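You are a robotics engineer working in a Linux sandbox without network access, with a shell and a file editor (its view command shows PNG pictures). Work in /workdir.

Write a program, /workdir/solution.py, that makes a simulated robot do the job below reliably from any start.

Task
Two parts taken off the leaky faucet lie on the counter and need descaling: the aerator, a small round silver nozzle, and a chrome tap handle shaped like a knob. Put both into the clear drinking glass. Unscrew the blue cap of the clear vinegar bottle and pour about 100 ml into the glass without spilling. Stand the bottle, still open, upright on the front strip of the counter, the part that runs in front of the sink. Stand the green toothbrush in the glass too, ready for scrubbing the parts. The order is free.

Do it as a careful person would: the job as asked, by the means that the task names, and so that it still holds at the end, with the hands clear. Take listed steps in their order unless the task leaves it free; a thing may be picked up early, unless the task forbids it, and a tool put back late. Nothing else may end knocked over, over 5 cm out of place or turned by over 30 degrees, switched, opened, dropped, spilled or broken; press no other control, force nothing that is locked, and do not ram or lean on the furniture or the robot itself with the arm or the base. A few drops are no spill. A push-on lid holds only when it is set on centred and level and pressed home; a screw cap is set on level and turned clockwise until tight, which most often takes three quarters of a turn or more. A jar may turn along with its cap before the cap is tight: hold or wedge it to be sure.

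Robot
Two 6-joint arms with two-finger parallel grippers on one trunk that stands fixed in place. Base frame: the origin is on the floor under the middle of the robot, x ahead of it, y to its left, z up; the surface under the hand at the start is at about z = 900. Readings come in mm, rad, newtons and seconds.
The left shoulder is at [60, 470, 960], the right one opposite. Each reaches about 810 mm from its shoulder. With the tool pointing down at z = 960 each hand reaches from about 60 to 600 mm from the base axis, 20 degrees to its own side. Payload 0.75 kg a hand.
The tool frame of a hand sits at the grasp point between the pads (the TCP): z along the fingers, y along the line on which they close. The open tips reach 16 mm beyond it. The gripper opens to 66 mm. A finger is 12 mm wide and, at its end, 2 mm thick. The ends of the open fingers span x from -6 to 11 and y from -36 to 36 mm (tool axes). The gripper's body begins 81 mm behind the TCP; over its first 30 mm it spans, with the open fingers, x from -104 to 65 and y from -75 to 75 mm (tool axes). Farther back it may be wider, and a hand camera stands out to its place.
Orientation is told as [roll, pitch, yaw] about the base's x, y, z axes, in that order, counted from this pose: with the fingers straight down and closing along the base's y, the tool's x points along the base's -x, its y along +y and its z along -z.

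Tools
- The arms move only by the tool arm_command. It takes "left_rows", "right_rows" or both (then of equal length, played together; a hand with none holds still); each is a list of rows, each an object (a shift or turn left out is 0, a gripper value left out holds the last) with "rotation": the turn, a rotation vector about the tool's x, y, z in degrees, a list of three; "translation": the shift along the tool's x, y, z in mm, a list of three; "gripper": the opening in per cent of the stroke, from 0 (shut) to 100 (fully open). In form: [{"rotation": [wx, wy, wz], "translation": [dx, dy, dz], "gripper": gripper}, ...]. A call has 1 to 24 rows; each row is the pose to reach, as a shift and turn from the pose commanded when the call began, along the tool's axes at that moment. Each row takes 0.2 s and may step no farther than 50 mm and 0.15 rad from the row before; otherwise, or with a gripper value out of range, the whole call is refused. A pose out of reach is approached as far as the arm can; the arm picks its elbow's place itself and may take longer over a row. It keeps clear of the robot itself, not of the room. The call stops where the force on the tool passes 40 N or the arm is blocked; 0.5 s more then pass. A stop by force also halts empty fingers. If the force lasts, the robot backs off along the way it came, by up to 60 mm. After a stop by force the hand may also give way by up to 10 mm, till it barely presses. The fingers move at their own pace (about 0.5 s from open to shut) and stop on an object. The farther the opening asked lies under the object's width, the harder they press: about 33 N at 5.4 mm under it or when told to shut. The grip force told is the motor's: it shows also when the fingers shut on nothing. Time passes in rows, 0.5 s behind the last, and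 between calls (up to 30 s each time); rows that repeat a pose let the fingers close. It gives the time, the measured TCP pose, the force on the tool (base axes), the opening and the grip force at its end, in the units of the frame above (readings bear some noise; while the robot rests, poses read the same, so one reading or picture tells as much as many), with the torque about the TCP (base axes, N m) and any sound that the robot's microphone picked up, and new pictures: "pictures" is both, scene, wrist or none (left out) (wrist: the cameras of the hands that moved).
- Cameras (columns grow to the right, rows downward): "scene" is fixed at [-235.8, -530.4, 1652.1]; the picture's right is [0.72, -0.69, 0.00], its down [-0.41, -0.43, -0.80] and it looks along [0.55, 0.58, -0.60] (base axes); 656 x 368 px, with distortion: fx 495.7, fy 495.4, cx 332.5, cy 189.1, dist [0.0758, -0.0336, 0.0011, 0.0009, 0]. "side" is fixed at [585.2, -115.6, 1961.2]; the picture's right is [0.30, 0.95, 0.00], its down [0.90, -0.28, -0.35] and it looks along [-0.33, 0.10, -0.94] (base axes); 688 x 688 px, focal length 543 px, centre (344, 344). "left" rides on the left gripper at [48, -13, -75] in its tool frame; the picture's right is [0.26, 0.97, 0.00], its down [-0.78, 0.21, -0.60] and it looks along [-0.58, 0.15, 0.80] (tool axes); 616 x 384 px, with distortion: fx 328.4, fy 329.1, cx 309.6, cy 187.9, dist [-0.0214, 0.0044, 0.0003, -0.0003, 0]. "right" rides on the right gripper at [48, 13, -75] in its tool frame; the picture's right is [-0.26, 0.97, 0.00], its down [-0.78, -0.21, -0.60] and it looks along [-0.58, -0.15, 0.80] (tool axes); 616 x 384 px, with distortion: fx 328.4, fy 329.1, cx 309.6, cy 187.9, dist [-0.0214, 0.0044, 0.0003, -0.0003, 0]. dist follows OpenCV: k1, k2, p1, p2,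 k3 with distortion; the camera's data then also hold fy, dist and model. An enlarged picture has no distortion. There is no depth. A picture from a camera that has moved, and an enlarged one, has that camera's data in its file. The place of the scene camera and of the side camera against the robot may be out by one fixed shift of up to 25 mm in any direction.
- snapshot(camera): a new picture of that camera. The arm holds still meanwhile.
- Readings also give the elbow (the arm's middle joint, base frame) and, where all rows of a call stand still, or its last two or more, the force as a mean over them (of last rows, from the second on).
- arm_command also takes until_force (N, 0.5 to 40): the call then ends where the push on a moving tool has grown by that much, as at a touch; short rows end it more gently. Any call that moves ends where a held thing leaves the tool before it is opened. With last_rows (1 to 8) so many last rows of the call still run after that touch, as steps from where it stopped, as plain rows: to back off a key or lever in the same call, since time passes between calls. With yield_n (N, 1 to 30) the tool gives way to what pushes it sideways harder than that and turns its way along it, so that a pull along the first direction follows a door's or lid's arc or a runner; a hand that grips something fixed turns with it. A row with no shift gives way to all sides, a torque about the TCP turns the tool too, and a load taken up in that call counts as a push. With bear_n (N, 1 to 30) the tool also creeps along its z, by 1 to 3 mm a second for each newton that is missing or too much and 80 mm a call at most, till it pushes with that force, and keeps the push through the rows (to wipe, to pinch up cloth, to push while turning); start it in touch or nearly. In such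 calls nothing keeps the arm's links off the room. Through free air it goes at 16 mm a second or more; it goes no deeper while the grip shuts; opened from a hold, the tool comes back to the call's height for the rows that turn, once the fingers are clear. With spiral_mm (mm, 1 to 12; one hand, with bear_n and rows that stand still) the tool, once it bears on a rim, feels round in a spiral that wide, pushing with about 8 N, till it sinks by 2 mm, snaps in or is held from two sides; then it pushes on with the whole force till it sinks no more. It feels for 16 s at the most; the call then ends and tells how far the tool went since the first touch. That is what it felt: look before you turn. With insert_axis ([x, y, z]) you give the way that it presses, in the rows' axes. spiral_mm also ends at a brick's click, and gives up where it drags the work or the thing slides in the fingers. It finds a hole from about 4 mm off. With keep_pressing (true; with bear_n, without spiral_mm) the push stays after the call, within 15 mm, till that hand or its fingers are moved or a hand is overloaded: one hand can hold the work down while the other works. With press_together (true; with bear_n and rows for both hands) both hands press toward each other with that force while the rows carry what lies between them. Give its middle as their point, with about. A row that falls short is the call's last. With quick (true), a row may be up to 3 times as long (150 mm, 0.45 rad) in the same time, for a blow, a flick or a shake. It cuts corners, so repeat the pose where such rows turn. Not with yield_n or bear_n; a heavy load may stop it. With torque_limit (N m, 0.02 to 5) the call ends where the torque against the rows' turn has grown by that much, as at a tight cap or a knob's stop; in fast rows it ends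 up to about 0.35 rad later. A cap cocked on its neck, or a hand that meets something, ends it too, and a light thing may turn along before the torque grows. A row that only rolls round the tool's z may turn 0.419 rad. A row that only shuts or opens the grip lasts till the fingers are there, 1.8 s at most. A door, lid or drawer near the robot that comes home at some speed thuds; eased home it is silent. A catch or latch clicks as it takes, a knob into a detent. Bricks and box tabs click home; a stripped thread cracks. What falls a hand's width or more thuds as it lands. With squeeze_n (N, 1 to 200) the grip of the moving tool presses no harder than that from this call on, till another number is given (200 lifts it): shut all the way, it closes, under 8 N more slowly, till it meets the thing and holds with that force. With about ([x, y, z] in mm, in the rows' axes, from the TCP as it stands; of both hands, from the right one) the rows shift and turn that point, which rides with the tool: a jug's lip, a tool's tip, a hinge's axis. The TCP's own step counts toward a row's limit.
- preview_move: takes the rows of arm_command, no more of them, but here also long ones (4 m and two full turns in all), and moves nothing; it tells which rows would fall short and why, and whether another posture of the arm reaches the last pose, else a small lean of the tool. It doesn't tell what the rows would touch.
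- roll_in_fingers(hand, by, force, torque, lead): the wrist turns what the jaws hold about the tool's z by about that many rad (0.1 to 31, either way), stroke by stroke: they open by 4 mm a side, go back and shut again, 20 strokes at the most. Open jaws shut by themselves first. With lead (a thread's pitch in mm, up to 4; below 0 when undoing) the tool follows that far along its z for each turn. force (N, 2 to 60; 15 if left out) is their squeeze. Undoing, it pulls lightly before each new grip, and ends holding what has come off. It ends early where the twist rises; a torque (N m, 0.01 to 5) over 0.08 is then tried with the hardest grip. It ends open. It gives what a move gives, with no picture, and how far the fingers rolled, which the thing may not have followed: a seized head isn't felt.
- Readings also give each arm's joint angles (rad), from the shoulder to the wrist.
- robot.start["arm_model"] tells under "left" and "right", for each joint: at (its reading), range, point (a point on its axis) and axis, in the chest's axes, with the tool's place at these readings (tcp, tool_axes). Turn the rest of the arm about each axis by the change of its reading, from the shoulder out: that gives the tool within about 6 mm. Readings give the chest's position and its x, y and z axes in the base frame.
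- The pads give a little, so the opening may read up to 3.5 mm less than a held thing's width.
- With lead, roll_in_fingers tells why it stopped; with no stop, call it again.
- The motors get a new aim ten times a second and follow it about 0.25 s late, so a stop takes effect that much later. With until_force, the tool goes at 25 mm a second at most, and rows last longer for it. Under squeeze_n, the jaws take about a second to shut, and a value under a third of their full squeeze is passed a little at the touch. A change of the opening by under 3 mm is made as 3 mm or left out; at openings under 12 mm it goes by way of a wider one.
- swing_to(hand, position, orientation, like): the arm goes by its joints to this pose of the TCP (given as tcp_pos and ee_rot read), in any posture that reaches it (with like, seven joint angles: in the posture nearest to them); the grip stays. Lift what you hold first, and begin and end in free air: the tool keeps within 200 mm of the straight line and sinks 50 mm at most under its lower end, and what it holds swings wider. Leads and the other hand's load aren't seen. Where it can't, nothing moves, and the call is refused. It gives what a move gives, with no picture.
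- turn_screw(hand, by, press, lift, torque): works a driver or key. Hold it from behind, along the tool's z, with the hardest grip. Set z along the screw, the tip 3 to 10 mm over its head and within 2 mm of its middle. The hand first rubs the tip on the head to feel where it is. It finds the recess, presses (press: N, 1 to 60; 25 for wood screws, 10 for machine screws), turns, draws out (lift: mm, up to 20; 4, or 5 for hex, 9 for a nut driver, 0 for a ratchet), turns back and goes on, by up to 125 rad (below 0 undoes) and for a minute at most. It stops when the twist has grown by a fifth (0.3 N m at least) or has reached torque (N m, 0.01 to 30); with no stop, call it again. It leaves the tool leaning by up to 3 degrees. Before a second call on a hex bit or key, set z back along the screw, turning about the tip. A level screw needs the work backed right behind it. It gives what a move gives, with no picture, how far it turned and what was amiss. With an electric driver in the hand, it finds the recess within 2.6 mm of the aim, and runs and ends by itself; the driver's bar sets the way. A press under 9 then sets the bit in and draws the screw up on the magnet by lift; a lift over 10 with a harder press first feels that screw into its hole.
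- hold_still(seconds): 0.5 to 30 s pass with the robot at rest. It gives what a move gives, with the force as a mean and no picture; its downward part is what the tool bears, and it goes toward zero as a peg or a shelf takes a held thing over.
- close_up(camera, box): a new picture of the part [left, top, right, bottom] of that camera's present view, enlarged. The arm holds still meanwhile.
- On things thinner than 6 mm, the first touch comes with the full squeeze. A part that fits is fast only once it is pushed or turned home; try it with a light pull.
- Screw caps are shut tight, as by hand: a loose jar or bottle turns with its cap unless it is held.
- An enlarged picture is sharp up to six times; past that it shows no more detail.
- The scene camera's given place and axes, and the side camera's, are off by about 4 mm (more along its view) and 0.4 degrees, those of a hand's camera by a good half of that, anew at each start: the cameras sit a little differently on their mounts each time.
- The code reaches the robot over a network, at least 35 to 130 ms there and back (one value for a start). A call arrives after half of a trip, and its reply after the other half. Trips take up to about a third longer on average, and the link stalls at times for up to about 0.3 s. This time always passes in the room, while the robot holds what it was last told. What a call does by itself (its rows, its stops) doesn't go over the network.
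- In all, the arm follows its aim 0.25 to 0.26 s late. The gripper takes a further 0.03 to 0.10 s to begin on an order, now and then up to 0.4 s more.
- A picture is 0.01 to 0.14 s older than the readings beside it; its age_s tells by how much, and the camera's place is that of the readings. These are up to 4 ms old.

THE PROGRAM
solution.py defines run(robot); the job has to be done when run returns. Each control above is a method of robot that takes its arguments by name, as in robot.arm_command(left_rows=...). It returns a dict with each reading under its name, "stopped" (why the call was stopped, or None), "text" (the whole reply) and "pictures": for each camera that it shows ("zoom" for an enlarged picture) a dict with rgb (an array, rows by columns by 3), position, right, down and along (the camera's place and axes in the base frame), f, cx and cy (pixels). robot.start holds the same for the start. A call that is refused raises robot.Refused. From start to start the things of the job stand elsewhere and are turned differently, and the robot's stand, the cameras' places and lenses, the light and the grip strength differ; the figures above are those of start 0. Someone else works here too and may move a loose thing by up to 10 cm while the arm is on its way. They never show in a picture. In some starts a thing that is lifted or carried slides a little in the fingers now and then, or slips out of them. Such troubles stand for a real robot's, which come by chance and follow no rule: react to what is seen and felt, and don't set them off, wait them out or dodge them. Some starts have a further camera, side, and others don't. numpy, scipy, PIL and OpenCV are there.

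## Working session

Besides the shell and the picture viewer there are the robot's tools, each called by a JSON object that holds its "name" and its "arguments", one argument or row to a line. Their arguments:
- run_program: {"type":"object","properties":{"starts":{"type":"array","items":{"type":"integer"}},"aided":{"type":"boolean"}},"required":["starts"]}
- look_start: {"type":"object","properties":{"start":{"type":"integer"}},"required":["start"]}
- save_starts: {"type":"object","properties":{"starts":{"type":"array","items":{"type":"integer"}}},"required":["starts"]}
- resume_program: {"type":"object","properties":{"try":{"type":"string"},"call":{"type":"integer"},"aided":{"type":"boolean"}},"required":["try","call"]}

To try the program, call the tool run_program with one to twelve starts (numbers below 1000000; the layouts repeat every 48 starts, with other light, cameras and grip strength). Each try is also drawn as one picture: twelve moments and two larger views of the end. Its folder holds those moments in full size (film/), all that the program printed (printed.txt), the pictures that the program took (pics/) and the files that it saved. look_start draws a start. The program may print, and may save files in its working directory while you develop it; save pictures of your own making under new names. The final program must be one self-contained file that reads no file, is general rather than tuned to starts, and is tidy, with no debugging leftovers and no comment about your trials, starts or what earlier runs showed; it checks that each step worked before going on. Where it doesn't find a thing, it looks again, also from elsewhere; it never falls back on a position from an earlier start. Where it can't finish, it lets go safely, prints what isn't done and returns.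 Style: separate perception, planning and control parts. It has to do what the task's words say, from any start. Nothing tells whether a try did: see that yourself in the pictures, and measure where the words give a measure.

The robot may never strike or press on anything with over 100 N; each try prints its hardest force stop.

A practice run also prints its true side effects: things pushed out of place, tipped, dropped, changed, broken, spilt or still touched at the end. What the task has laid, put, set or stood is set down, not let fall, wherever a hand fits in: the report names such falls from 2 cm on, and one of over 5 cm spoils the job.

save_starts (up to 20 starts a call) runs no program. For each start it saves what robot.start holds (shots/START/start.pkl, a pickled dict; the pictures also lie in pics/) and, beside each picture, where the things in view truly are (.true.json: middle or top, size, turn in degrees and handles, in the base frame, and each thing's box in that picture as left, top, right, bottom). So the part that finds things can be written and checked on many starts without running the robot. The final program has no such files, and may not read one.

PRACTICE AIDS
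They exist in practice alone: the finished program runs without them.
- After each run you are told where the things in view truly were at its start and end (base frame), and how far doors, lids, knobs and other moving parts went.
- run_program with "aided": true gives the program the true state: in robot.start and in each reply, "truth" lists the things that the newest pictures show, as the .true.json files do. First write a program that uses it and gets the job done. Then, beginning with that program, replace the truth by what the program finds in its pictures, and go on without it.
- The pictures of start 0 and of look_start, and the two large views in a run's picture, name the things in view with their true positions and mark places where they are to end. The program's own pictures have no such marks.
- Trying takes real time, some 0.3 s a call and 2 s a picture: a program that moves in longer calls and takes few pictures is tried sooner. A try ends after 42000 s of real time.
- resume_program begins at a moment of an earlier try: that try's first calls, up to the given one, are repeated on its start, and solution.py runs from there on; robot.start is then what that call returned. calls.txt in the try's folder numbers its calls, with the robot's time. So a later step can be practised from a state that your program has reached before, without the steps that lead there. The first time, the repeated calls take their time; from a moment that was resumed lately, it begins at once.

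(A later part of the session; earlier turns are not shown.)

```bash
cd /workdir && cat src/c_find.py
```

```text
class Sheet:
    """A level grid of points, onto which pictures are laid to see things at their true size."""

    def __init__(self, low, high, z, step):
        self.low, self.step = np.array([*low[:2], z], float), step
        x, y = np.meshgrid(np.arange(low[0], high[0], step), np.arange(low[1], high[1], step), indexing="ij")
        self.points = np.dstack([x, y, np.full_like(x, z)])

    @classmethod
    def around(cls, middle, half, z, step):
        return cls(middle[:2] - half, middle[:2] + half + step / 2, z, step)

    def point(self, index):
        return self.low + self.step * np.array([*index, 0])

    def mean(self, image, inner, outer):
        """The image's mean over a ring around each point."""
        span = np.arange(-int(outer / self.step) - 1, int(outer / self.step) + 2) * self.step
        radius = np.hypot(*np.meshgrid(span, span))
        ring = np.clip(np.minimum(outer - radius, radius - inner if inner else outer) / self.step + 0.5, 0, 1)
        return cv2.filter2D(image, -1, ring / ring.sum(), borderType=cv2.BORDER_CONSTANT)

    def peaks(self, score, least, spacing=25, most=4):
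        """(point, score) of the highest local maxima."""
        top = np.argwhere((score > least) & (score == ndimage.maximum_filter(score, 2 * int(spacing / self.step) + 1)))
        found = []
        for i, j in sorted(top, key=lambda index: -score[tuple(index)])[:most]:
            patch = np.pad(score, 1, mode="edge")[i:i + 3, j:j + 3]
            offset = [(v[2] - v[0]) / max(4 * v[1] - 2 * v[0] - 2 * v[2], 1e-9) for v in (patch[:, 1], patch[1])]
            found.append((self.point(np.add([i, j], offset)), float(score[i, j])))
        return found


Sighting = namedtuple("Sighting", "view pixel score")
ZONE = np.array([(200.0, -560.0), (770.0, 640.0)])      # the part of the counter that the arms can work on
THINGS = ("bottle", "glass", "toothbrush", "aerator", "knob")
LEVEL = {"bottle": COUNTER + CAP_MIDDLE, "open bottle": COUNTER + COLLAR, "glass": RIM, "toothbrush": COUNTER + 7,
         "aerator": COUNTER + 5, "knob": COUNTER + 46}


def inside(point, zone):
    return ((point[..., :2] > zone[0]) & (point[..., :2] < zone[1])).all(-1)


def patches(view, mask, z):
    """Each whole, unhidden patch of the mask: its middle pixel, its area and its outline laid on level z."""
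    count, labels, stats, middles = cv2.connectedComponentsWithStats(ndimage.binary_fill_holes(mask).astype(np.uint8))
    blocked = set(labels[cv2.erode(view.clear, disc(1)) < 0.5])
    for label in range(1, count):
        if stats[label, 4] < 20 or view.rays(middles[label])[2] > -0.3:
            continue
        pixels = np.argwhere(labels == label)[:, ::-1].astype(float)
        if (pixels < 1).any() or (pixels > view.lens.size - 2).any():
            continue
        points = view.on_level(pixels, z)
        drop = (view.eye[2] - z) / view.lens.focal[0]
        areas = drop ** 2 / abs(view.rays(pixels)[:, 2]) ** 3
        yield points, areas, label in blocked


def spread(points, areas):
    """Middle, length, width and long axis of the rectangle that has the points' second moments."""
    middle = np.average(points, 0, areas)
    variances, axes = np.linalg.eigh(np.cov(points[:, :2].T, aweights=areas))
    width, length = np.sqrt(12 * np.maximum(variances, 0))
    return middle, length, width, np.array([*axes[:, 1], 0])


def find_blue(level, radius, height, view, zone):
    """The places where a blue cylinder of that size stands out at that level."""
    for points, areas, blocked in patches(view, view.tint(2) > 0.2, level):
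        middle, length, width, _ = spread(points, areas)
        slant = norm((view.eye - middle)[:2]) / (view.eye - middle)[2]
        share = areas.sum() / (np.pi * radius ** 2 + 2 * radius * height * slant)
        if inside(middle, zone) and 0.75 < share < 1.25 and 23 < width < 34 and slant < 2 and not blocked:
            yield middle, 1.0


def green_grips(view, zone):
    """Middle and direction of each patch that looks like the toothbrush's green grip."""
    for points, areas, blocked in patches(view, view.tint(1) > 0.13, LEVEL["toothbrush"]):
        middle, length, width, axis = spread(points, areas)
        if inside(middle, zone) and 57 < length < 80 and 8 < width < 26 and not blocked:
            yield middle, axis


def find_grips(view, zone):
    return [(middle, 1.0) for middle, _ in green_grips(view, zone)]


def find_rims(view, zone):
    sheet = Sheet(zone[0] - 40, zone[1] + 40, RIM, 1.25)
    clear = view.sample(view.clear, sheet.points)
    grey = view.sample(view.grey, sheet.points)
    closed = cv2.morphologyEx(grey, cv2.MORPH_CLOSE, disc(3))
    line = np.clip((closed - grey) / (closed + 0.05), 0, 0.3) * clear
    score = np.max([sheet.mean(line, radius - 1.2, radius + 1.2) for radius in (33.6, 34.6, 35.6)], 0)
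    return sheet.peaks((score - sheet.mean(line, 38, 44)) / 0.2, 0.35)


FINDERS = {"bottle": partial(find_blue, LEVEL["bottle"], 16, 20.5), "open bottle": partial(find_blue, LEVEL["open bottle"], 15, 4),
           "glass": find_rims, "toothbrush": find_grips}


def fuse(views, sheet, outlines):
    """How odd each point of the sheet looks on average, and the weight of the views that show it."""
    total, weights = np.zeros((2, *sheet.points.shape[:2]), np.float32)
    for view in views:
        steep = unit(view.eye - sheet.points)[..., 2].astype(np.float32)
        weight = view.sample(view.past(outlines), sheet.points) * np.clip(steep, 0, 1) ** 2
        total += weight * view.sample(np.clip(view.odd - 0.06, 0, 0.3) / 0.3, sheet.points)
        weights += weight
    return total / (weights + 0.1), weights


def find_parts(views, kind, zone, outlines, step=1.5):
    """(point, score) of the places that look like the aerator or the knob's top."""
    inner, gap, outer = {"aerator": (12.5, 16, 26), "knob": (15, 23, 36)}[kind]
    sheet = Sheet(zone[0] - outer, zone[1] + outer, LEVEL[kind], step)
    odd, weights = fuse(views, sheet, outlines)
    shown = np.minimum(weights / 0.3, 1)
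    around = sheet.mean(odd * shown, gap, outer) / np.maximum(sheet.mean(shown, gap, outer), 0.3)
    score = blur(sheet.mean(odd, 0, inner) - 1.3 * around, 1.5 / step)
    return [(point, value) for point, value in sheet.peaks(score, 0.1, most=8) if inside(point, zone)]


def fin_direction(views, top, outlines):
    """The azimuth in which the knob's pointer stands out from its top."""
    angles, radii = np.meshgrid(np.arange(72) * deg(5), np.arange(19.0, 28), indexing="ij")
    points = top + heading(angles) * radii[..., None]
    total, weights = np.zeros((2, 72))
    for view in views:
        tone = view.sample(blur(view.tone, max(0.5, view.scale(top))), points)
        ridge = abs(2 * tone - np.roll(tone, 4, 0) - np.roll(tone, -4, 0)).max(2)
        shown = ndimage.minimum_filter1d(view.sample(view.past(outlines), points).min(1), 11, mode="wrap")
        weight = shown * unit(view.eye - top)[2] ** 4
        total += weight * np.minimum(ridge, 0.6).mean(1)
        weights += weight
    return deg(5) * ndimage.gaussian_filter1d(total / (weights + 0.3), 1.5, mode="wrap").argmax()


def brush_direction(seen, grip, outlines):
    """The azimuth from the toothbrush's green grip to its head."""
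    axes = [axis for s in seen for _, axis in green_grips(s.view, grip[:2] + [[-8], [8]])]
    angle = np.angle(np.exp(2j * azimuth(np.array(axes))).sum()) / 2
    reach, across = np.meshgrid(np.arange(66.0, 130, 2), np.arange(-24.0, 25, 2), indexing="ij")
    strength = []
    for toward in (angle, angle + np.pi):
        points = grip + heading(toward) * reach[..., None] + heading(toward + np.pi / 2) * across[..., None]
        odd = sum(s.view.sample(np.minimum(s.view.odd, 0.3) * s.view.past(outlines), points) for s in seen)
        strength.append(odd[abs(across) < 9].mean() - odd[abs(across) > 15].mean())
    return angle + np.pi * (strength[1] > strength[0])


def find_edge(views):
    """The x of the counter's front edge."""
    sheet = Sheet((150, -450), (560, 450), COUNTER, 3.0)
    bright = sum(view.sample((view.grey > 0.6) * view.clear, sheet.points) for view in views)
    rise = np.diff(np.median(bright, 1))
    return sheet.points[ndimage.gaussian_filter1d(rise, 1).argmax(), 0, 0] - 1.5


def find_sink(views, edge):
    """The y of the middle of the sink's basin, which is darker than its rim."""
    sheet = Sheet((edge + 345, -700), (edge + 460, 700), COUNTER, 4.0)
    greys = np.ma.array([view.sample(view.grey, sheet.points) for view in views],
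                        mask=[view.sample(view.clear, sheet.points) < 0.99 for view in views])
    across = np.ma.median(greys, (0, 1)).filled(1)
    apart = abs(np.arange(-75, 76) * sheet.step)
    score = np.correlate(np.minimum(across, 1), (apart > 260) * 1.0 - (apart > 210) * (apart < 252), "valid")
    return sheet.points[0, 75 + score.argmax(), 1]


def find_clutter(views, edge, outlines):
    """Points (n x 3) of whatever else stands on the counter: no view sees plain counter through them."""
    found, solid = [], True
    masks = [(view, view.past(outlines), cv2.erode((view.odd < 0.13).astype(np.float32), disc(1))) for view in views]
    for z in COUNTER + np.arange(5, 90, 10):
        sheet = Sheet((edge + 10, ZONE[0, 1]), ZONE[1] + 60, z, 8.0)
        shown = sum(view.sample(clear, sheet.points) for view, clear, _ in masks)
        free = sum(view.sample(clear * plain, sheet.points) for view, clear, plain in masks)
        solid = (shown > 2.5) & (free < np.maximum(0.9, 0.1 * shown)) & solid
        found.append(sheet.points[solid & (ndimage.uniform_filter(solid * 9.0, 3) > 3.5)])
        solid = ndimage.binary_dilation(solid)
    return np.vstack(found)


def find_ring(view, guess, reach, inner, outer):
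    """Middle and score of the level pattern of concentric edges, within reach of the guess."""
    sheet = Sheet.around(guess, reach + outer + 2, guess[2], outer / 40)
    grey = view.sample(blur(view.grey, max(0.5, 0.6 * view.scale(guess) * sheet.step)), sheet.points)
    along, across = np.gradient(blur(grey, 0.7))
    slope = (along + 1j * across) * cv2.erode(view.sample(view.clear, sheet.points), disc(3))
    edges = slope ** 2 / (abs(slope) ** 2 + 0.02 ** 2)
    offsets = np.add.outer(np.arange(-40, 41), 1j * np.arange(-40, 41)) * sheet.step
    ring = np.exp(2j * np.angle(offsets)) * (abs(offsets) >= inner) * (abs(offsets) <= outer)
    ring /= abs(ring).sum()
    score = sum(cv2.filter2D(part(edges).copy(), -1, part(ring).copy()) for part in (np.real, np.imag))
    return (sheet.peaks(score * (norm(sheet.points - guess) < reach), 0, most=1) or [(guess, 0.0)])[0]


def fit_blue(view, points, steady=30.0):
    """The shift that lays the outline of a convex blue body (given as points) on the picture's, and the share that fits."""
    blue = blur(np.clip(view.tint(2), 0, 0.35), 1.0)
    middle = points.mean(0)
    size = cv2.contourArea(cv2.convexHull(view.project(points).astype(np.float32)))
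    count, _, stats, middles = cv2.connectedComponentsWithStats(ndimage.binary_fill_holes(blue > 0.15).astype(np.uint8))
    blobs = [middles[i] for i in range(1, count) if stats[i, 2] * stats[i, 3] > 0.3 * size and stats[i, 4] < 3 * size]
    if not blobs:
        return np.zeros(3), 0.0
    ray = unit(view.rays(min(blobs, key=lambda pixel: norm(pixel - view.project(middle)))))
    moved, pixel = view.eye + ray * norm(middle - view.eye) - middle, view.scale(middle)
    for reach in (7.0, 4.0, 2.0, 1.2):
        hull = cv2.convexHull(view.project(points + moved).astype(np.float32))[:, 0]
        hull = np.vstack([hull, hull[:1]])
        run = np.r_[0, np.cumsum(norm(np.diff(hull, axis=0)))]
        line = np.stack([np.interp(np.arange(90) * run[-1] / 90, run, column) for column in hull.T], -1)
        normals = unit(np.roll(line, -1, 0) - np.roll(line, 1, 0))[:, ::-1] * [1, -1]
        normals *= np.sign(((line - line.mean(0)) * normals).sum())
        probes = line[:, None] + normals[:, None] * np.linspace(-1, 1, 41)[:, None] * max(reach * pixel, 4)
        profiles = cv2.remap(blue, probes.astype(np.float32), None, cv2.INTER_LINEAR, borderMode=cv2.BORDER_REPLICATE)
        steepest = ndimage.gaussian_filter1d(profiles, 1.5, axis=1, order=1).argmin(1)
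        good = (np.ptp(profiles, axis=1) > 0.12) & (steepest % 40 > 0)
        extents = (probes[np.arange(90), steepest] * normals).sum(1)[good]

        def misses(x):
            return np.r_[((view.project(points + x) @ normals[good].T).max(0) - extents) / pixel, x @ ray / steady]

        fit = least_squares(misses, moved, loss="cauchy", f_scale=reach / 4, max_nfev=12)
        moved = fit.x
    return moved, (abs(fit.fun[:-1]) < 0.6).sum() / 90


def fit_brush(view, tool, held):
    """The toothbrush's pose in the tool's frame, as it has slid and swivelled between the pads, and how well that fits."""
    brush = tool @ held
    across = unit(np.cross(brush[:3, 0], place(brush) - view.eye)) @ brush[:3, :3]
    along, aside = grid(np.arange(-46.0, 47, 4), [-10, -3, 0, 3, 10])
    within, middle = abs(along) < 36, abs(aside) < 5
    weights = sum(share * part / part.sum() for share, part in ((1, within & middle), (-0.5, within & ~middle), (-0.5, ~within & middle)))
    points = np.c_[along, 0 * along, 0 * along + TAIL[0, 2]] + aside[:, None] * across
    green = blur(np.clip(view.tint(1) / 0.2, 0, 1), 1.2 * view.scale(place(brush)))
    slide, swivel, offset = grid(np.arange(-30, 31, 1.5), deg(np.arange(-60, 61, 1.0)), np.arange(-9, 10, 1.5))
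    helds = shift(PAD) @ spin(1, swivel) @ shift(-PAD) @ held @ shift(np.outer(slide, [1, 0, 0]) + np.outer(offset, across))
    scores = np.concatenate([view.sample(green, carry(tool @ batch, points)) @ weights for batch in np.array_split(helds, 16)])
    index = np.argmax(scores - abs(slide) / 600 - abs(swivel) / 6 - abs(offset) / 200)
    return helds[index], scores[index]


def area_in(view, mask, glass, height):
    """The area (square mm) of the mask that is seen in the glass, up to that height."""
    points = carry(glass, SHAPES["glass"][SHAPES["glass"][:, 2] <= height])
    region = cv2.fillConvexPoly(np.zeros(mask.shape, np.uint8), cv2.convexHull(view.project(points).astype(np.int32)), 1)
    return (mask * region).sum() / view.scale(points.mean(0)) ** 2


def changes(view, before):
    """Where the picture differs from an earlier one of the same view."""
    change = blur(np.log((view.grey + 0.05) / (before.grey + 0.05)), 1.5)
    return abs(change - np.median(change)) > 0.15


def liquid_in(view, glass):
    """The ml in the glass, and how distinct the edge of the surface is: it is darker and bluer than the counter."""
    levels = np.arange(GLASS_FLOOR - 2, RIM - 25, 0.5)
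    radii = np.interp(levels - COUNTER, *GLASS.T) - GLASS_WALL
    tone = np.log(blur(view.tone, max(0.5, 0.4 * view.scale(place(glass)))) + 0.05)
    tinge = tone[..., 2] - tone[..., 0] - 0.3 * tone.mean(2)
    steps = []
    for side in (1, -1):
        around = side * heading(azimuth(place(glass) - view.eye) + deg(np.arange(-56, 57, 4)))
        wall = view.sample(tinge, place(glass) + UP * (levels - COUNTER)[:, None, None] + around * radii[:, None, None])
        steps.append(np.median(-side * ndimage.gaussian_filter1d(wall, 3.5, axis=0, order=1, mode="nearest"), 1) * 9)
    both = np.sqrt(np.prod(ndimage.gaussian_filter1d(np.maximum(steps, 0), 3, axis=1), 0))
    volumes = np.cumsum(np.pi * radii ** 2 * 0.5 * (levels > GLASS_FLOOR)) / 1000
    return volumes[both.argmax()], both.max()


def sightings(views, kind, zone=ZONE):
    return [Sighting(view, view.project(point), score) for view in views for point, score in FINDERS[kind](view, zone)]


def agree(seen, z, tolerance):
    """The place on level z that most views agree on, with their sightings."""
    if not seen:
        return None, []
    points = np.array([s.view.on_level(s.pixel, z) for s in seen])
    best = (0, None, [])
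    for middle in points:
        for _ in range(2):
            apart = norm(points - middle)
            nearest = {id(seen[i].view): i for i in np.argsort(-apart) if apart[i] < tolerance}
            members = list(nearest.values())
            middle = np.median(points[members], 0)
        support = sum(seen[i].score for i in members)
        if support > best[0]:
            best = (support, middle, [seen[i] for i in members])
    return best[1:]


def fingertips(views):
    """Pixels of the open fingers' outer corners, from pictures with differing backgrounds."""
    bright = blur(np.percentile([view.grey for view in views], 85, axis=0).astype(np.float32), 0.5)
    lens, found = views[0].lens, []
    guesses = lens.pixels(carry(inv(lens.mount), TIPS))
    for guess, other in zip(guesses, guesses[::-1]):
        x, y = np.meshgrid(*(np.arange(-22, 22, 0.2) + guess[:, None]))
        patch = cv2.remap(bright, x.astype(np.float32), y.astype(np.float32), cv2.INTER_LINEAR)
        finger = patch < np.percentile(patch, [10, 90]).mean()
        labels = ndimage.label(finger)[0]
        finger = labels == np.bincount(labels[finger]).argmax()
        corner = np.c_[x[finger], y[finger]]
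        toward = unit(other - guess)
        found.append(corner[np.argmax(corner @ (toward + np.array([toward[1], -toward[0]]) * np.sign(toward[0]) * 1.3))])
    return np.array(found)


TIPS = np.array([(8.25, 33.1, 16.0), (8.25, -33.1, 16.0)])
ERROR_SPREAD = np.r_[deg([0.35, 0.55, 0.35, 2.2, 1.6, 2.4, 0.4, 0.6, 0.6]), 4, 3, 3, deg([0.2, 0.2, 0.2]), 2, 2, 2]
ERROR_FREE = deg([(-15, 10, 85, 0, 85, 0), (15, 10, 85, 0, 85, 0), (0, 40, 55, 0, 85, 0), (0, 10, 55, 0, 115, 0)])


def calibrate(cameras, tips, marks):
    """Fit the arms' and cameras' errors so that all sightings of each mark (point, sightings, noise) meet.

    The errors are taken to be small where the hand points down in front of its shoulder (ERROR_FREE).
    """
    tables = []
    for camera in cameras:
        own = [(index, s, noise) for index, (_, seen, noise) in enumerate(marks) for s in seen if s.view.camera is camera]
        tables.append([np.array(column) for column in zip(*[
            (index, s.view.q, s.view.lens.mount, s.view.lens.rays(s.pixel)[:2], noise) for index, s, noise in own])])
    start = np.array([point for point, _, _ in marks])
    count = len(ERROR_SPREAD) * len(cameras)

    def unpack(x):
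        return x[:count].reshape(len(cameras), -1) * ERROR_SPREAD, start + np.pad(x[count:].reshape(-1, 2), ((0, 0), (0, 1)))

    def residuals(x, softness):
        errors, points = unpack(x)
        misses, priors = [], [x[:count]]
        for camera, error, table, tip in zip(cameras, errors, tables, tips):
            priors.append(place(camera.chain.tool(ERROR_FREE, error) - camera.chain.as_read(ERROR_FREE)).ravel() / 3.5)
            mount = shift(error[15:]) @ turn(error[12:15]) @ camera.lens.mount
            misses.append((camera.lens.pixels(carry(inv(mount), TIPS)) - tip) / 1.5)
            if table:
                index, q, mounts, flat, noise = table
                local = carry(inv(camera.pose(q, mounts, error)), points[index, None])[:, 0]
                misses.append((local[:, :2] / local[:, 2:] - flat) * camera.lens.focal / noise[:, None])
        misses = np.vstack(misses)
        size = norm(misses)[:, None] / softness + 1e-9
        return np.r_[(misses * np.sqrt(np.log1p(size ** 2)) / size).ravel(), np.concatenate(priors)]

    x = np.r_[np.ravel([np.r_[camera.chain.error, camera.skew] / ERROR_SPREAD for camera in cameras]), np.zeros(2 * len(marks))]
    for softness in (20.0, 6.0, 2.0):
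        x = least_squares(residuals, x, args=(softness,), max_nfev=12, ftol=1e-3).x
    errors, points = unpack(x)
    for camera, error in zip(cameras, errors):
        camera.chain.error, camera.skew = error[:12], error[12:]
    return points


BLUE_TOP = lathe(np.array([(200.5, 16.0), (220, 16.0), (CAP_TOP, 15.0)]), 48)
BLUE_COLLAR = lathe(np.array([(COLLAR - 1, 15.0), (COLLAR + 2, 15.0)]), 48)
RINGS = {"glass": (RIM, 32.5, 36.5), "knob": (COUNTER + 47, 8, 17), "aerator": (COUNTER + 10, 9, 13.5)}


def near(point, reach):
    return point[:2] + [[-reach], [reach]]


class Scene:
    """What is known of the counter and of the things that stand on it."""

    def __init__(self):
        self.things = {}
        self.clutter = np.empty((0, 3))
        self.edge = self.sink = None
        self.capped = True

    def points(self, but=()):
        return [carry(pose, SHAPES[kind]) for kind, pose in self.things.items() if kind not in but]

    def outlines(self, but=()):
        return [(points[:, None] + 6 * heading(np.arange(4) * np.pi / 2)).reshape(-1, 3) for points in self.points(but)]

    def looks(self, kind):
        return "open bottle" if kind == "bottle" and not self.capped else kind

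    def landmark(self, kind):
        """The point of the thing that a close look is aimed at."""
        return place(self.things[kind]) * [1, 1, 0] + UP * LEVEL[self.looks(kind)]

    def learn(self, cameras, views):
        """Calibrate the arms on a survey's pictures, and map the counter."""
        tips = []
        for camera in cameras:
            own = [view for view in views if view.camera is camera]
            colours = np.concatenate([view.rgb[::4, ::4].reshape(-1, 3) for view in own])
            camera.white = np.median(colours[colours.sum(1) >= np.percentile(colours.sum(1), 75)], 0)
            tips.append(fingertips(own))
        seen = {kind: sightings(views, kind) for kind in THINGS if kind in FINDERS}
        for tolerance in (45, 8):
            marks = [(*agree(seen[kind], LEVEL[kind], tolerance), 0.3) for kind in seen]
            marks = [mark for mark in marks if len(mark[1]) > 2]
            if len(marks) < 2:
                raise Setback("too few things are in view")
            calibrate(cameras, tips, marks)
        self.edge = find_edge(views)
        self.sink = find_sink(views, self.edge)
        for kind in THINGS:
            self.find(kind, views)
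        clutter = find_clutter(views, self.edge, self.outlines())
        self.clutter = clutter[cKDTree(np.vstack(self.points())[:, :2]).query(clutter[:, :2])[0] > 25]

    def find(self, kind, views, zone=ZONE):
        """Look for the thing in these pictures; tells whether it was found."""
        others, toward = self.outlines(but=[kind]), 0.0
        if kind in FINDERS:
            looks = self.looks(kind)
            point, seen = agree(sightings(views, looks, zone), LEVEL[looks], 10)
            if len(seen) < 2:
                return False
            if kind == "toothbrush":
                toward = brush_direction(seen, point, others)
        else:
            strip = np.clip(zone, (self.edge + 5, self.sink - 420), (self.edge + 320, self.sink + 420))
            point, score = max(find_parts(views, kind, strip, others), key=lambda peak: peak[1], default=(None, 0))
            if score < 0.25:
                return False
            if kind == "knob":
                toward = fin_direction(views, point, others)
        self.things[kind] = standing(point, toward)
        return True

    def refine(self, kind, view):
        """Correct the thing's place by a close picture of it; tells whether it is still about there."""
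        pose = self.things[kind]
        if kind == "bottle":
            moved, share = fit_blue(view, carry(pose, BLUE_TOP if self.capped else BLUE_COLLAR))
            found, pose = share > 0.4 and abs(moved[2]) < 15, standing(place(pose) + moved)
        elif kind == "toothbrush":
            grips = list(green_grips(view, near(place(pose), 25)))
            found = bool(grips) and abs(grips[0][1] @ pose[:3, 0]) > 0.97
            if found:
                pose = standing(grips[0][0], azimuth(grips[0][1] * (grips[0][1] @ pose[:3, 0])))
        else:
            z, inner, outer = RINGS[kind]
            point, score = find_ring(view, place(pose) + UP * (z - COUNTER), 22, inner, outer)
            found, pose = score > 0.2, standing(point, azimuth(pose[:3, 0]))
        if found:
            self.things[kind] = pose
        return found
```

```bash
cd /workdir && cat src/d_plan.py
```

```text
# ======================================================================================
# Planning
# ======================================================================================

Held = namedtuple("Held", "kind pose")      # the thing's pose in the tool's frame
Option = namedtuple("Option", "merit pose")
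NO_OPTION = Option(-np.inf, None)
RECEIVED = Held("toothbrush", shift((PAD[0], 0, 0)) @ attitude(0.0, 0.0) @ shift((-72, 0, -TAIL[0, 2])))

MARGIN = 28.0
PARK = deg([-20, -20, 60, 35, 95, 145])
POLE = lathe(np.array([(830, 40.0), (1700, 40.0)]))
PALM = np.array([(0, y, -103, 28) for y in (-50, -17, 17, 50)] + [(-40, 0, -105, 25), (-80, 0, -105, 25), (45, 15, -90, 25),
                (45, -15, -90, 25), (0, 0, -140, 38), (0, 0, -170, 38), (0, 0, -200, 38)], float)
FINGER = np.array([4.0, 16, 30, 46, 64])    # depths behind the fingertip
GAPE = {"bottle": OPEN, "cap": 50.0, "aerator": 46.0, "knob": 56.0, "toothbrush": 34.0}
WIDTH = {"bottle": (24, 66), "cap": (26, 35), "aerator": (19, 28), "knob": (27, 41), "toothbrush": (2, 19)}
# Where the tool stops on its way to a grasp, in the grasp's frame; it looks at the first two.
APPROACH = {"bottle": [(0, 0, -95), (0, 0, -60), (0, 0, 0)], "aerator": [(12, 0, -85), (0, 0, -40), (0, 0, -30)],
            "knob": [(12, 0, -85), (0, 0, -40), (0, 0, -30)], "toothbrush": [(33, 0, -105), (21, 0, -60), (0, 0, -30)]}
LIFT = {"bottle": 35.0, "cap": 45.0, "aerator": 45.0, "knob": 45.0, "toothbrush": 45.0}
LIFT_REACH = 650.0      # how far out a shoulder lifts the bottle with strength to spare
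# Tilt of the bottle in degrees, and how far its lip is then short of the glass's middle and over the rim.
POUR = np.array([(0, 76, 235), (30, 38, 135), (45, 12, 92), (60, 6, 52), (70, 6, 31), (80, 6, 22), (90, 6, 17)], float)
POUR_TILTS = deg([0, 20, 40, 60, 80, 100])


def raised(pose, height):
    return shift(UP * height) @ pose


def facing(pose):
    """The azimuth toward which a tool with level fingers leans."""
    return azimuth(pose[..., :3, 1]) - np.pi / 2


def pad_height(lean):
    """How high the pads' middle stands when the fingertips just clear the counter."""
    return 1.5 + 4 * np.cos(lean) + 5 * abs(np.sin(lean))


def approach(held, grasp):
    """The tool's way to a grasp."""
    stages = shift(APPROACH[held.kind] + [(0, 0, 0)])
    way = grasp[..., None, :, :] @ stages
    if held.kind == "bottle":           # it fills the open hand, which therefore comes in at its neck
        way[..., :-1, 2, 3] = np.maximum(way[..., :-1, 2, 3], COUNTER + NECK)
    elif held.kind == "toothbrush":     # the looks are at its green grip
        way[..., :2, :3, 3] += place(grasp @ (held.pose - shift(PAD)))[..., None, :]
    else:                               # the looks are from steeply above
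        steep = grasp @ shift(PAD) @ spin(1, np.maximum(np.arccos(np.minimum(-grasp[..., 2, 2], 1)) - deg(35), 0)) @ shift(-PAD)
        way[..., :2, :, :] = steep[..., None, :, :] @ stages[:2]
    return way


def lifting(chain, kind, grasp):
    """The tool's way up from a grasp; a bottle that stands too far out is first drawn nearer."""
    out = (place(grasp) - chain.shoulder) * [1, 1, 0]
    drawn = shift(3 * UP - unit(out) * np.maximum(norm(out)[..., None] - LIFT_REACH, 0) * (kind == "bottle")) @ grasp
    return np.stack([drawn, raised(drawn, LIFT[kind] - 3)], -3)


def departure(held, pose):
    """The tool's way from a thing that it has let go of."""
    if held.kind == "bottle":
        return approach(held, pose)[..., ::-1, :, :]
    return pose[..., None, :, :] @ shift([(0, 0, 0), (0, 0, -55)])


def by_neck(held):
    """Whether the bottle or the toothbrush is held by its neck."""
    return norm(place(held.pose) - PAD) > (NECK - 30 if held.kind == "bottle" else 40)


def upright(held):
    """The lean of the tool that has the toothbrush pointing up."""
    return np.arctan2(-held.pose[0, 0], -held.pose[2, 0])


def receiving(arm, brush):
    """The tool pose(s) that take the upright toothbrush from the other hand."""
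    return shift(place(brush @ shift((72, 0, TAIL[0, 2])))) @ attitude(-arm.side * deg(60), np.pi / 2) @ shift((-PAD[0], 0, 0))


def insertion(held, pose):
    """The tool's way into the glass, from where its load is well over the rim."""
    lowest = carry(pose @ held.pose, SHAPES[held.kind])[..., 2].min(-1)
    return np.stack([raised(pose, RIM + 42 - lowest[..., None]), pose], -3)


def pouring(glass, held, toward, side, tilt):
    """Tool pose(s) that tilt the bottle over the glass; side +1 pours to the tool's right."""
    back, height = (np.interp(np.degrees(tilt), POUR[:, 0], POUR[:, i])[..., None] for i in (1, 2))
    lip = carry(held.pose, UP[None] * MOUTH)[0] - [0, side * NECK_RADIUS, 0]
    spot = place(glass) + UP * (RIM - COUNTER + height) + heading(toward + side * np.pi / 2) * back
    return shift(spot) @ attitude(toward, np.pi / 2, side * tilt) @ shift(-lip)


def bottle_keeps(tilt):
    """The most ml that stay in the bottle at this tilt."""
    height, across = grid(np.arange(3.5, MOUTH), np.arange(-31.75, 32, 0.5))
    radius = np.where(height > 187, NECK_RADIUS, np.interp(height, *BOTTLE.T) - 1.5)
    under_lip = (height - MOUTH) * np.cos(tilt) + (across + NECK_RADIUS) * np.sin(tilt) < 0
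    return np.sqrt(np.maximum(radius ** 2 - across ** 2, 0))[under_lip].sum() / 1000


def wall_gap(points):
    """How near the points (in the glass's frame) come to its wall."""
    middle = np.interp(points[..., 2], *GLASS.T) - GLASS_WALL / 2
    return np.hypot(norm(points[..., :2]) - middle, np.maximum(points[..., 2] - GLASS[-1, 0], 0)).min(-1) - GLASS_WALL / 2


def finger_edges(opening):
    depth, side, face, edge = grid(np.arange(0, 66, 4.0), [-1, 1], [0, 1], [-1, 1])
    return np.c_[3 + edge * (5.5 + 0.2 * depth), side * (opening / 2 + face * (2 + 0.35 * depth)), 16 - depth]


def spheres(chain, q, opening, held=None):
    """Middles and radii of balls that cover the arm; the first ones are the fingers and what they hold."""
    depth, side = grid(FINGER, [-1, 1])
    balls = np.c_[np.full_like(depth, 3), side * (opening / 2 + 1 + 0.175 * depth), 16 - depth, 6 + 0.2 * depth]
    if held:
        points = SHAPES[held.kind]
        balls = np.vstack([np.pad(carry(held.pose, points[::len(points) // 70 * 2 + 1]), ((0, 0), (0, 1))), balls])
    balls = np.vstack([balls, PALM])
    shoulder, elbow, wrist, tool = chain.frames(q)
    share = np.linspace(0.2, 1, 5)[:, None]
    links = [place(a)[..., None, :] * share + place(b)[..., None, :] * (1 - share) for a, b in ((elbow, shoulder), (elbow, wrist))]
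    return np.concatenate([carry(tool, balls[:, :3]), *links], -2), np.r_[balls[:, 3], np.full(10, 38.0)]


class Room:
    """The room that one arm has, with its fingers set and its load in hand."""

    def __init__(self, scene, arm, opening, held=None, but=(), other=None):
        self.chain, self.opening, self.held = arm.chain, opening, held
        self.tree = cKDTree(np.vstack([POLE, scene.clutter, *scene.points(but)]))
        self.other = other

    def gaps(self, middles, radii):
        gaps = np.minimum(self.tree.query(middles, distance_upper_bound=120)[0], 120) - radii
        if self.other:
            for balls in self.other[0]:
                gaps = np.minimum(gaps, (cdist(middles.reshape(-1, 3), balls) - self.other[1]).min(1).reshape(gaps.shape) - radii)
        return gaps

    def clearance(self, q, landing=False):
        """The arm's least distance from anything; when landing, fingers and load may touch the counter."""
        middles, radii = spheres(self.chain, q, self.opening, self.held)
        heights = middles[..., 2] - radii - COUNTER
        return np.minimum(self.gaps(middles, radii).min(-1), heights[..., -len(PALM) - 10 if landing else 0:].min(-1))

    def rate(self, ways, least=8.0):
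        """Merit of each way (ways x poses): its clearance, less for awkward postures; -inf if it cannot be gone."""
        q = self.chain.solve(np.concatenate([ways[:, :1]] + [
            shift((place(ways[:, i + 1]) - place(ways[:, i])) * -share)[:, None] @ ways[:, i + 1, None]
            for i in range(ways.shape[1] - 1) for share in (0.5, 0)], 1))
        merit = np.full(len(ways), -np.inf)
        fit = ~np.isnan(q).any((1, 2)) & (abs(np.diff(q, axis=1)).max((1, 2), initial=0) < 0.8)
        if fit.any():
            q = q[fit]
            clearance = self.clearance(q, landing=True).min(1)
            merit[fit] = np.where(clearance > least, np.minimum(clearance, MARGIN) - self.strain(q).max(1), -np.inf)
        return merit

    def strain(self, q):
        """Grows where the arm is stretched (friction then reads as a great force), folded, twisted or heavily loaded."""
        elbow, wrist, tool = (place(frame) - self.chain.shoulder for frame in self.chain.frames(q)[1:])
        lever = norm((0.8 * elbow + 0.85 * wrist + 0.85 * tool)[..., :2]) * (bool(self.held) and self.held.kind == "bottle")
        return (np.maximum(norm(wrist) - 520, 0) / 9) ** 2 + np.maximum(170 - norm(wrist[..., :2]), 0) / 4 \
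            + np.maximum(0.35 - abs(q[..., 4]), 0) * 20 + abs(q[..., 3]) * 4 + np.maximum(abs(q[..., 5]) - 2.6, 0) * 20 \
            + np.maximum(lever - 1080, 0) / 5


def best(merits, poses):
    index = np.argmax(merits) if len(merits) else None
    return NO_OPTION if index is None or np.isinf(merits[index]) else Option(merits[index], poses[index])


class Planner:
    """Chooses hands, grasps, places and paths, for the scene as it is now."""

    def __init__(self, scene, arms):
        self.scene, self.arms = scene, arms
        self.merits = {}    # of the holds that have been judged

    def other(self, arm):
        return self.arms[arm is self.arms[0]]

    def room(self, arm, but=(), sweep=()):
        """The arm's room as things stand now, with the other arm where it is and in the postures of its sweep."""
        other = self.other(arm)
        return Room(self.scene, arm, arm.width, arm.held, but, spheres(other.chain, np.array([other.goal, *sweep]), other.width, other.held))

    def route(self, arm, goal):
        """Joint waypoints to the goal, with clear straight lines between them."""
        if np.isnan(goal).any():
            raise NoPath(f"a pose is out of the {arm.hand} arm's reach")
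        room, chain, ends = self.room(arm), arm.chain, np.array([arm.goal, goal])
        allowed, end_balls = room.clearance(ends) - 3, spheres(chain, ends, OPEN)[0]
        nodes = [arm.goal, goal, *self.detours(arm, arm.goal, goal), *self.detours(arm, goal, arm.goal)]
        balls = spheres(chain, np.array(nodes), OPEN)[0]
        length = norm(balls[:, None] - balls).max(-1) + 60 * abs(np.array(nodes)[:, None] - nodes).max(-1) + 80

        @lru_cache(maxsize=None)
        def free(i, j):
            path = np.linspace(nodes[i], nodes[j], int(length[i, j] / 25))
            away = norm(spheres(chain, path, OPEN)[0][:, None] - end_balls).max(-1)
            if arm.held and arm.held.kind == "bottle":
                wrist, tool = chain.frames(path)[2:]
                if (tool @ arm.held.pose)[:, 2, 2].min() < 0.85 or norm((place(wrist) - chain.shoulder)[:, :2]).min() < 110:
                    return False
            return (room.clearance(path) > np.minimum(MARGIN, (allowed + 0.12 * away).min(1))).all()

        stops = range(2, len(nodes))
        ways = [(0, *via, 1) for count in (0, 1, 2) for via in itertools.permutations(stops, count)]
        for way in sorted(ways, key=lambda way: length[way[:-1], way[1:]].sum()):
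            if free(*way[-2:]) and all(map(free, way[:-1], way[1:])):
                return [nodes[i] for i in way[1:]]
        raise NoPath(f"the {arm.hand} arm has no clear path")

    @staticmethod
    def detours(arm, q, other):
        """Postures above and behind q, also with the tool turned as at the other end, and drawn-in ones at q's azimuth."""
        tool, turned = arm.chain.tool(np.array([q, other]))
        up, back = grid([0, 60, 130, 220, 320], [0, 70, 160, 280])
        moved = arm.chain.solve(shift(UP * up[1:, None] - heading(arm.chain.toward(place(tool))) * back[1:, None]) @ tool)
        over = arm.chain.solve(shift(place(tool - turned) + np.outer([70, 140, 220], UP)) @ turned)
        drawn = [[q[0], *deg(shape), q[5]] for shape in ((-20, 60, 0, 100), (-20, 45, 0, 60), (-30, 80, 0, 0))]
        return [*moved[abs(moved - q).max(1) < 1.7], *over[~np.isnan(over[:, 0])], *np.array(drawn)]

    def grasps(self, arm, kind, thing):
        """Tool poses that take the thing, what each then holds, and their merits."""
        plane, toward, pad, bank = arm.chain.toward(place(thing)), azimuth(thing[:3, 0]), PAD, 0.0
        if kind == "bottle":
            skew, lean, height = grid(deg(np.arange(-48, 49, 8)), [np.pi / 2], [120, NECK + 3])
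            way = toward = plane + skew
            cost, spot, pad = 10 * abs(skew) + 12 * (height > NECK), UP * height[:, None], np.outer(height < NECK, [0, 0, -14])
        elif kind == "toothbrush":
            skew, lean, bank, along = grid(deg([-12, 0, 12]), deg(np.arange(-40, 41, 10)), deg([-12, 0, 12]), [0.0, 64, 72, 84])
            way = toward = toward + skew
            cost = 40 * abs(skew) + 8 * abs(lean) + 40 * abs(bank) + abs(along - 72) / 3 * (along > 0)
            spot = along[:, None] * thing[:3, 0] + UP * (pad_height(lean) + 8 * abs(bank))[:, None]
        else:
            skew, lean = grid(deg(np.arange(-150, 151, 15)), deg(np.arange(0, 61, 10)))
            way, cost = plane + skew, 2 * abs(skew) + 8 * lean
            if kind == "knob":
                across = abs(np.sin(way - toward))
                cost, spot = cost + np.where(across > 0.6, np.inf, 6 * across), UP * 38
            else:
                toward, spot = way, UP * pad_height(lean)[:, None]
        poses = shift(place(thing) + spot) @ attitude(way, lean) @ spin(0, bank) @ shift(-np.array(pad))
        helds = inv(poses) @ shift(place(thing)) @ spin(2, toward)
        if kind == "toothbrush":
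            helds[:, 1, 3] = -4 * helds[:, 1, 2]
        ways = np.concatenate([approach(Held(kind, helds), poses), lifting(arm.chain, kind, poses)], 1)
        if kind == "bottle":
            for i, held in enumerate(helds):
                cost[i] += MARGIN - Room(self.scene, arm, OPEN, Held(kind, held), [kind]).rate(ways[i, None, -3:], least=0)[0]
        return poses, helds, Room(self.scene, arm, GAPE[kind], but=[kind]).rate(ways) - cost

    def pick(self, arms, kind, thing, sequel, enough=999):
        """The grasp that does best together with its sequel; the option's pose is (arm, tool pose, held)."""
        options = [(merit, arm, pose, Held(kind, held)) for arm in arms
                   for pose, held, merit in zip(*self.grasps(arm, kind, thing)) if merit > -np.inf]
        chosen, workable = NO_OPTION, set()
        for merit, arm, pose, held in sorted(options, key=lambda option: -option[0]):
            if merit + MARGIN <= chosen.merit or len(workable) == enough:
                break
            hold = (sequel, arm, *np.round(held.pose[:3, :3] * [4, 4, 20]).ravel(), round(norm(place(held.pose)) / 9))
            if hold not in self.merits:
                self.merits[hold] = sequel(arm, held).merit
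            if self.merits[hold] > -np.inf:
                workable.add(hold)
                chosen = max(chosen, Option(merit + self.merits[hold], (arm, pose, held)), key=lambda option: option.merit)
        return chosen

    def use(self, arm, held):
        """How the thing is put to use from this hold."""
        return {"bottle": self.pour, "toothbrush": self.stand}.get(held.kind, self.drop)(arm, held)

    def grasp(self, arms, kind, thing):
        """The grasp to take the thing with: such that it can then be used, or else be passed on."""
        choice = self.pick(arms, kind, thing, self.use)
        if choice.merit < 5:
            choice = max(choice, self.pick(arms, kind, thing, self.pass_on, enough=6), key=lambda option: option.merit)
        return choice

    def pass_on(self, arm, held):
        return (self.handover if held.kind == "toothbrush" else self.relay)(arm, held)

    def spots(self, arm, held, low, high):
        """Tool poses that set the held thing down in that part of the counter, where it then is, and their merits."""
        skews = deg(np.arange(-135, 181, 45) if held.kind == "toothbrush" else [-24, 0, 24])
        x, y, skew = grid(np.arange(low[0], high[0] + 1, 25.0), np.arange(low[1], high[1] + 1, 30.0), skews)
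        points = np.c_[x, y, 0 * x + COUNTER]
        things = standing(points, arm.chain.toward(points) + skew - facing(inv(held.pose))) @ shift(-SHAPES[held.kind].mean(0) * [1, 1, 0])
        poses = things @ inv(held.pose)
        loaded = Room(self.scene, arm, WIDTH[held.kind][1], held, [held.kind])
        merits = loaded.rate(np.stack([raised(poses, LIFT[held.kind]), poses], 1), least=18)
        merits += Room(self.scene, arm, GAPE[held.kind], but=[held.kind]).rate(departure(held, poses)) - MARGIN
        return poses, things, merits - 3 * abs(skew) / skews.max()

    def relay(self, arm, held):
        """Where to set the thing down so that it can be taken anew, and then used."""
        edge = self.scene.edge
        poses, things, merits = self.spots(arm, held, (edge + 45, -270), (edge + 220, 330))
        merits = merits - np.maximum(edge + 15 - carry(things, SHAPES[held.kind])[..., 0].min(1), 0)
        options = [NO_OPTION]
        for taker in sorted(self.arms, key=lambda worker: norm(place(self.scene.things["glass"]) - worker.chain.shoulder)):
            handy = merits - np.maximum(norm(place(things) - taker.chain.shoulder) - 500, 0) / 3
            for i in np.argsort(-handy)[:80]:
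                if merits[i] == -np.inf or len(options) > 8:
                    break
                retake = self.pick([taker], held.kind, things[i], self.use)
                if retake.pose:
                    options.append(Option(merits[i] + retake.merit - 3 * MARGIN, poses[i]))
        return max(options, key=lambda option: option.merit)

    def handover(self, arm, held):
        """Where to hold out the toothbrush, upright and over the counter, for the other hand to take its neck."""
        if by_neck(held):
            return NO_OPTION
        taker = self.other(arm)
        x, y, z = grid(self.scene.edge + np.arange(-50, 140, 30), np.arange(-160, 161, 40), [1040, 1100, 1160, 1220])
        poses = shift(np.c_[x, y, z]) @ attitude(-arm.side * deg(60), upright(held)) @ shift(-place(held.pose))
        merits = Room(self.scene, arm, GAPE[held.kind], held, [held.kind]).rate(departure(held, poses), least=15)
        merits += Room(self.scene, taker, OPEN, but=[held.kind]).rate(approach(RECEIVED, receiving(taker, poses @ held.pose)), least=15)
        merits += self.stand(taker, RECEIVED).merit - 3 * MARGIN - np.maximum(self.scene.edge + 70 - x, 0) / 8 - (z - 1040) / 30
        return best(merits, poses)

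    def prospect(self, kind, pose):
        """How well the things that are yet to go into the glass can be handled, once this one stands there."""
        scene = copy.copy(self.scene)
        scene.things = {**scene.things, kind: pose}
        return sum(max(Planner(scene, self.arms).grasp(self.arms, other, scene.things[other]).merit, -200)
                   for other in scene.things.keys() & {"aerator", "knob", "toothbrush"} - {kind})

    def rest(self, arm, held):
        """Where to leave the thing: out of the arms' way, and the bottle in front of the sink."""
        scene, lanes = self.scene, []
        poses, things, merits = self.spots(arm, held, (scene.edge + 60, scene.sink - 570), (scene.edge + 215, scene.sink + 570))
        for kind in scene.things.keys() - {held.kind, "cap"}:
            for point in carry(scene.things[kind], np.outer([-35, 20, 75] if kind == "toothbrush" else [0], [1, 0, 0])):
                ways = sorted((worker.chain.shoulder - point for worker in self.arms), key=norm)
                lanes += [point + np.arange(0, 340, 20)[:, None] * unit(way) for way in (ways if kind == "glass" else ways[:1])]
        aside = cKDTree(np.vstack(lanes)[:, :2]).query(place(things)[:, :2])[0]
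        astray = np.maximum(abs(place(things)[:, 1] - scene.sink) - 240, 0) * (held.kind == "bottle")
        merits += np.minimum(aside, 190) / 3 - np.maximum(90 - aside, 0) - astray / 4 - 25 * (astray > 0)
        unhindered, options = self.prospect(held.kind, shift(-UP * COUNTER)), [NO_OPTION]
        while len(options) < 12 and merits.max() > max(option.merit for option in options) + 5:
            index = merits.argmax()
            options.append(Option(merits[index] + min(self.prospect(held.kind, things[index]) - unhindered, 0), poses[index]))
            merits[norm(place(things - things[index])) < 55] = -np.inf
        return max(options, key=lambda option: option.merit)

    def station(self, arm, held):
        """A pose that holds the bottle out to the other hand, leaning toward it."""
        other = self.other(arm)
        x, y, z = grid([190.0, 220, 250], other.side * np.array([85, 115, 145]), [1045.0, 1070])
        points = np.c_[x, y, z]
        lean = other.chain.toward(points)
        poses = shift(points) @ spin(2, lean) @ spin(1, deg(-15)) @ spin(2, -lean) @ attitude(arm.chain.toward(points), np.pi / 2)
        poses = poses @ shift((0, 0, 14))
        merits = Room(self.scene, arm, OPEN, held, ["bottle"]).rate(poses[:, None])
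        merits += Room(self.scene, other, OPEN, but=["bottle"]).rate(np.stack([
            self.cap_grasp(other, poses @ held.pose) @ shift(-UP * back) for back in (55, 0)], 1))
        return best(merits - norm(points - [220, other.side * 115, 1045]) / 10, poses)

    @staticmethod
    def cap_grasp(arm, bottle):
        top = bottle @ shift(UP * (CAP_TOP + 2))
        local = (heading(arm.chain.toward(place(top)))[..., None, :] @ bottle[..., :3, :3])[..., 0, :]
        return top @ attitude(azimuth(local), 0.0)

    def pour(self, arm, held):
        """The direction of the tool and the side to pour to, as the option's pose."""
        if by_neck(held):
            return NO_OPTION
        glass = self.scene.things["glass"]
        choices, ways, costs = [], [], []
        for side, skew in itertools.product((1, -1), deg(np.arange(-45, 46, 15))):
            toward = arm.chain.toward(place(glass))
            for _ in range(3):
                toward = arm.chain.toward(place(pouring(glass, held, toward, side, deg(85)))) + skew
            choices.append((toward, side))
            ways.append(pouring(glass, held, toward, side, POUR_TILTS))
            costs.append(6 * abs(skew) + 4 * (side != arm.side))
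        return best(Room(self.scene, arm, OPEN, held, ["bottle", "glass"]).rate(np.array(ways)) - costs, choices)

    def drop(self, arm, held):
        """The pose that has the held part as deep in the glass as the opened fingers allow, and the knob upright."""
        glass, shape = self.scene.things["glass"], carry(held.pose, SHAPES[held.kind])
        lean, ahead, depth = grid(deg(np.arange(0, 75, 5)), np.arange(-12.0, 13, 3), np.arange(6.0, 62, 4))
        poses = shift(np.c_[ahead, 0 * ahead, GLASS[-1, 0] - depth]) @ attitude(0.0, lean) @ shift(-(shape.max(0) + shape.min(0)) / 2)
        tilt = np.arccos(np.clip((poses @ held.pose)[:, 2, 2], -1, 1)) * (held.kind == "knob")
        poses, lean, depth, tilt, ahead = (a[tilt < deg(11)] for a in (poses, lean, depth, tilt, ahead))
        gap = wall_gap(carry(poses, np.vstack([shape, finger_edges(WIDTH[held.kind][1])])))
        merits = np.where(gap > 2, np.minimum(gap, 5) * 3 + depth / 3 - 25 * tilt - abs(ahead) / 6 - 25, -np.inf)
        chosen = [np.where(lean == value, merits, -np.inf).argmax() for value in np.unique(lean[merits > -np.inf])]
        index, skew = grid(np.array(chosen, int), deg(np.arange(-45, 46, 15)))
        poses = standing(place(glass), arm.chain.toward(place(glass)) + skew) @ poses[index]
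        room = Room(self.scene, arm, WIDTH[held.kind][1], held, [held.kind, "glass"])
        return best(room.rate(insertion(held, poses)) + np.minimum(merits[index], 0) - 2 * abs(skew), poses)

    def stand(self, arm, held):
        """The pose that has the toothbrush upright, with its tail on the middle of the glass's floor."""
        if not by_neck(held):
            return NO_OPTION
        tip = carry(held.pose, TAIL)[0]
        spot = place(self.scene.things["glass"]) + UP * (GLASS_FLOOR - COUNTER)
        skew, tilt = grid(deg(np.arange(-60, 61, 10)), deg([-6, 0, 6]))
        poses = shift(spot) @ attitude(arm.chain.toward(spot) + skew, upright(held) + tilt) @ shift(-tip)
        ways = insertion(held, poses)
        merits = Room(self.scene, arm, GAPE[held.kind], held, [held.kind, "glass"]).rate(ways)
        merits += Room(self.scene, arm, GAPE[held.kind], but=[held.kind]).rate(departure(held, poses), least=5) - MARGIN
        return best(merits - 60 * abs(tilt) - 3 * abs(skew), poses)

    def viewpoint(self, arm, height, sweep):
        """Joints that give the arm's camera a clear, slanting view of the glass at that height, all through the other's sweep."""
        target, rise, distance = place(self.scene.things["glass"]) + UP * height, deg(30), 230
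        turned, tipped, factor, roll, off = grid(deg(np.arange(-60, 61, 15)), deg([-4, 0, 8]), [1, 1.25, 1.55, 1.9, 2.3],
                                                 deg([-150, -70, 0, 70, 150]), deg([36, 50]))
        sight = shift(target) @ attitude(arm.chain.toward(target) + turned, np.pi / 2 - rise - tipped, roll)
        eyes = sight @ shift(-UP * distance * factor[:, None])
        poses = eyes @ spin(1, off) @ shift(-place(arm.camera.lens.mount))
        line = target - sight[:, None, :3, 2] * np.linspace(70, distance * factor, 8).T[..., None]
        unhidden = self.room(arm, ["glass"], sweep).gaps(line, 0).min(1)
        merits = self.room(arm, sweep=sweep).rate(poses[:, None], least=20) + np.minimum(unhidden, 55) - 25 * abs(tipped) \
            - 8 * factor - abs(roll) - 4 * off - 6 * abs(turned)
        option = best(merits, poses)
        if option.pose is None:
            raise NoPath(f"the {arm.hand} camera has no view of the glass")
        return arm.chain.solve(option.pose)
```

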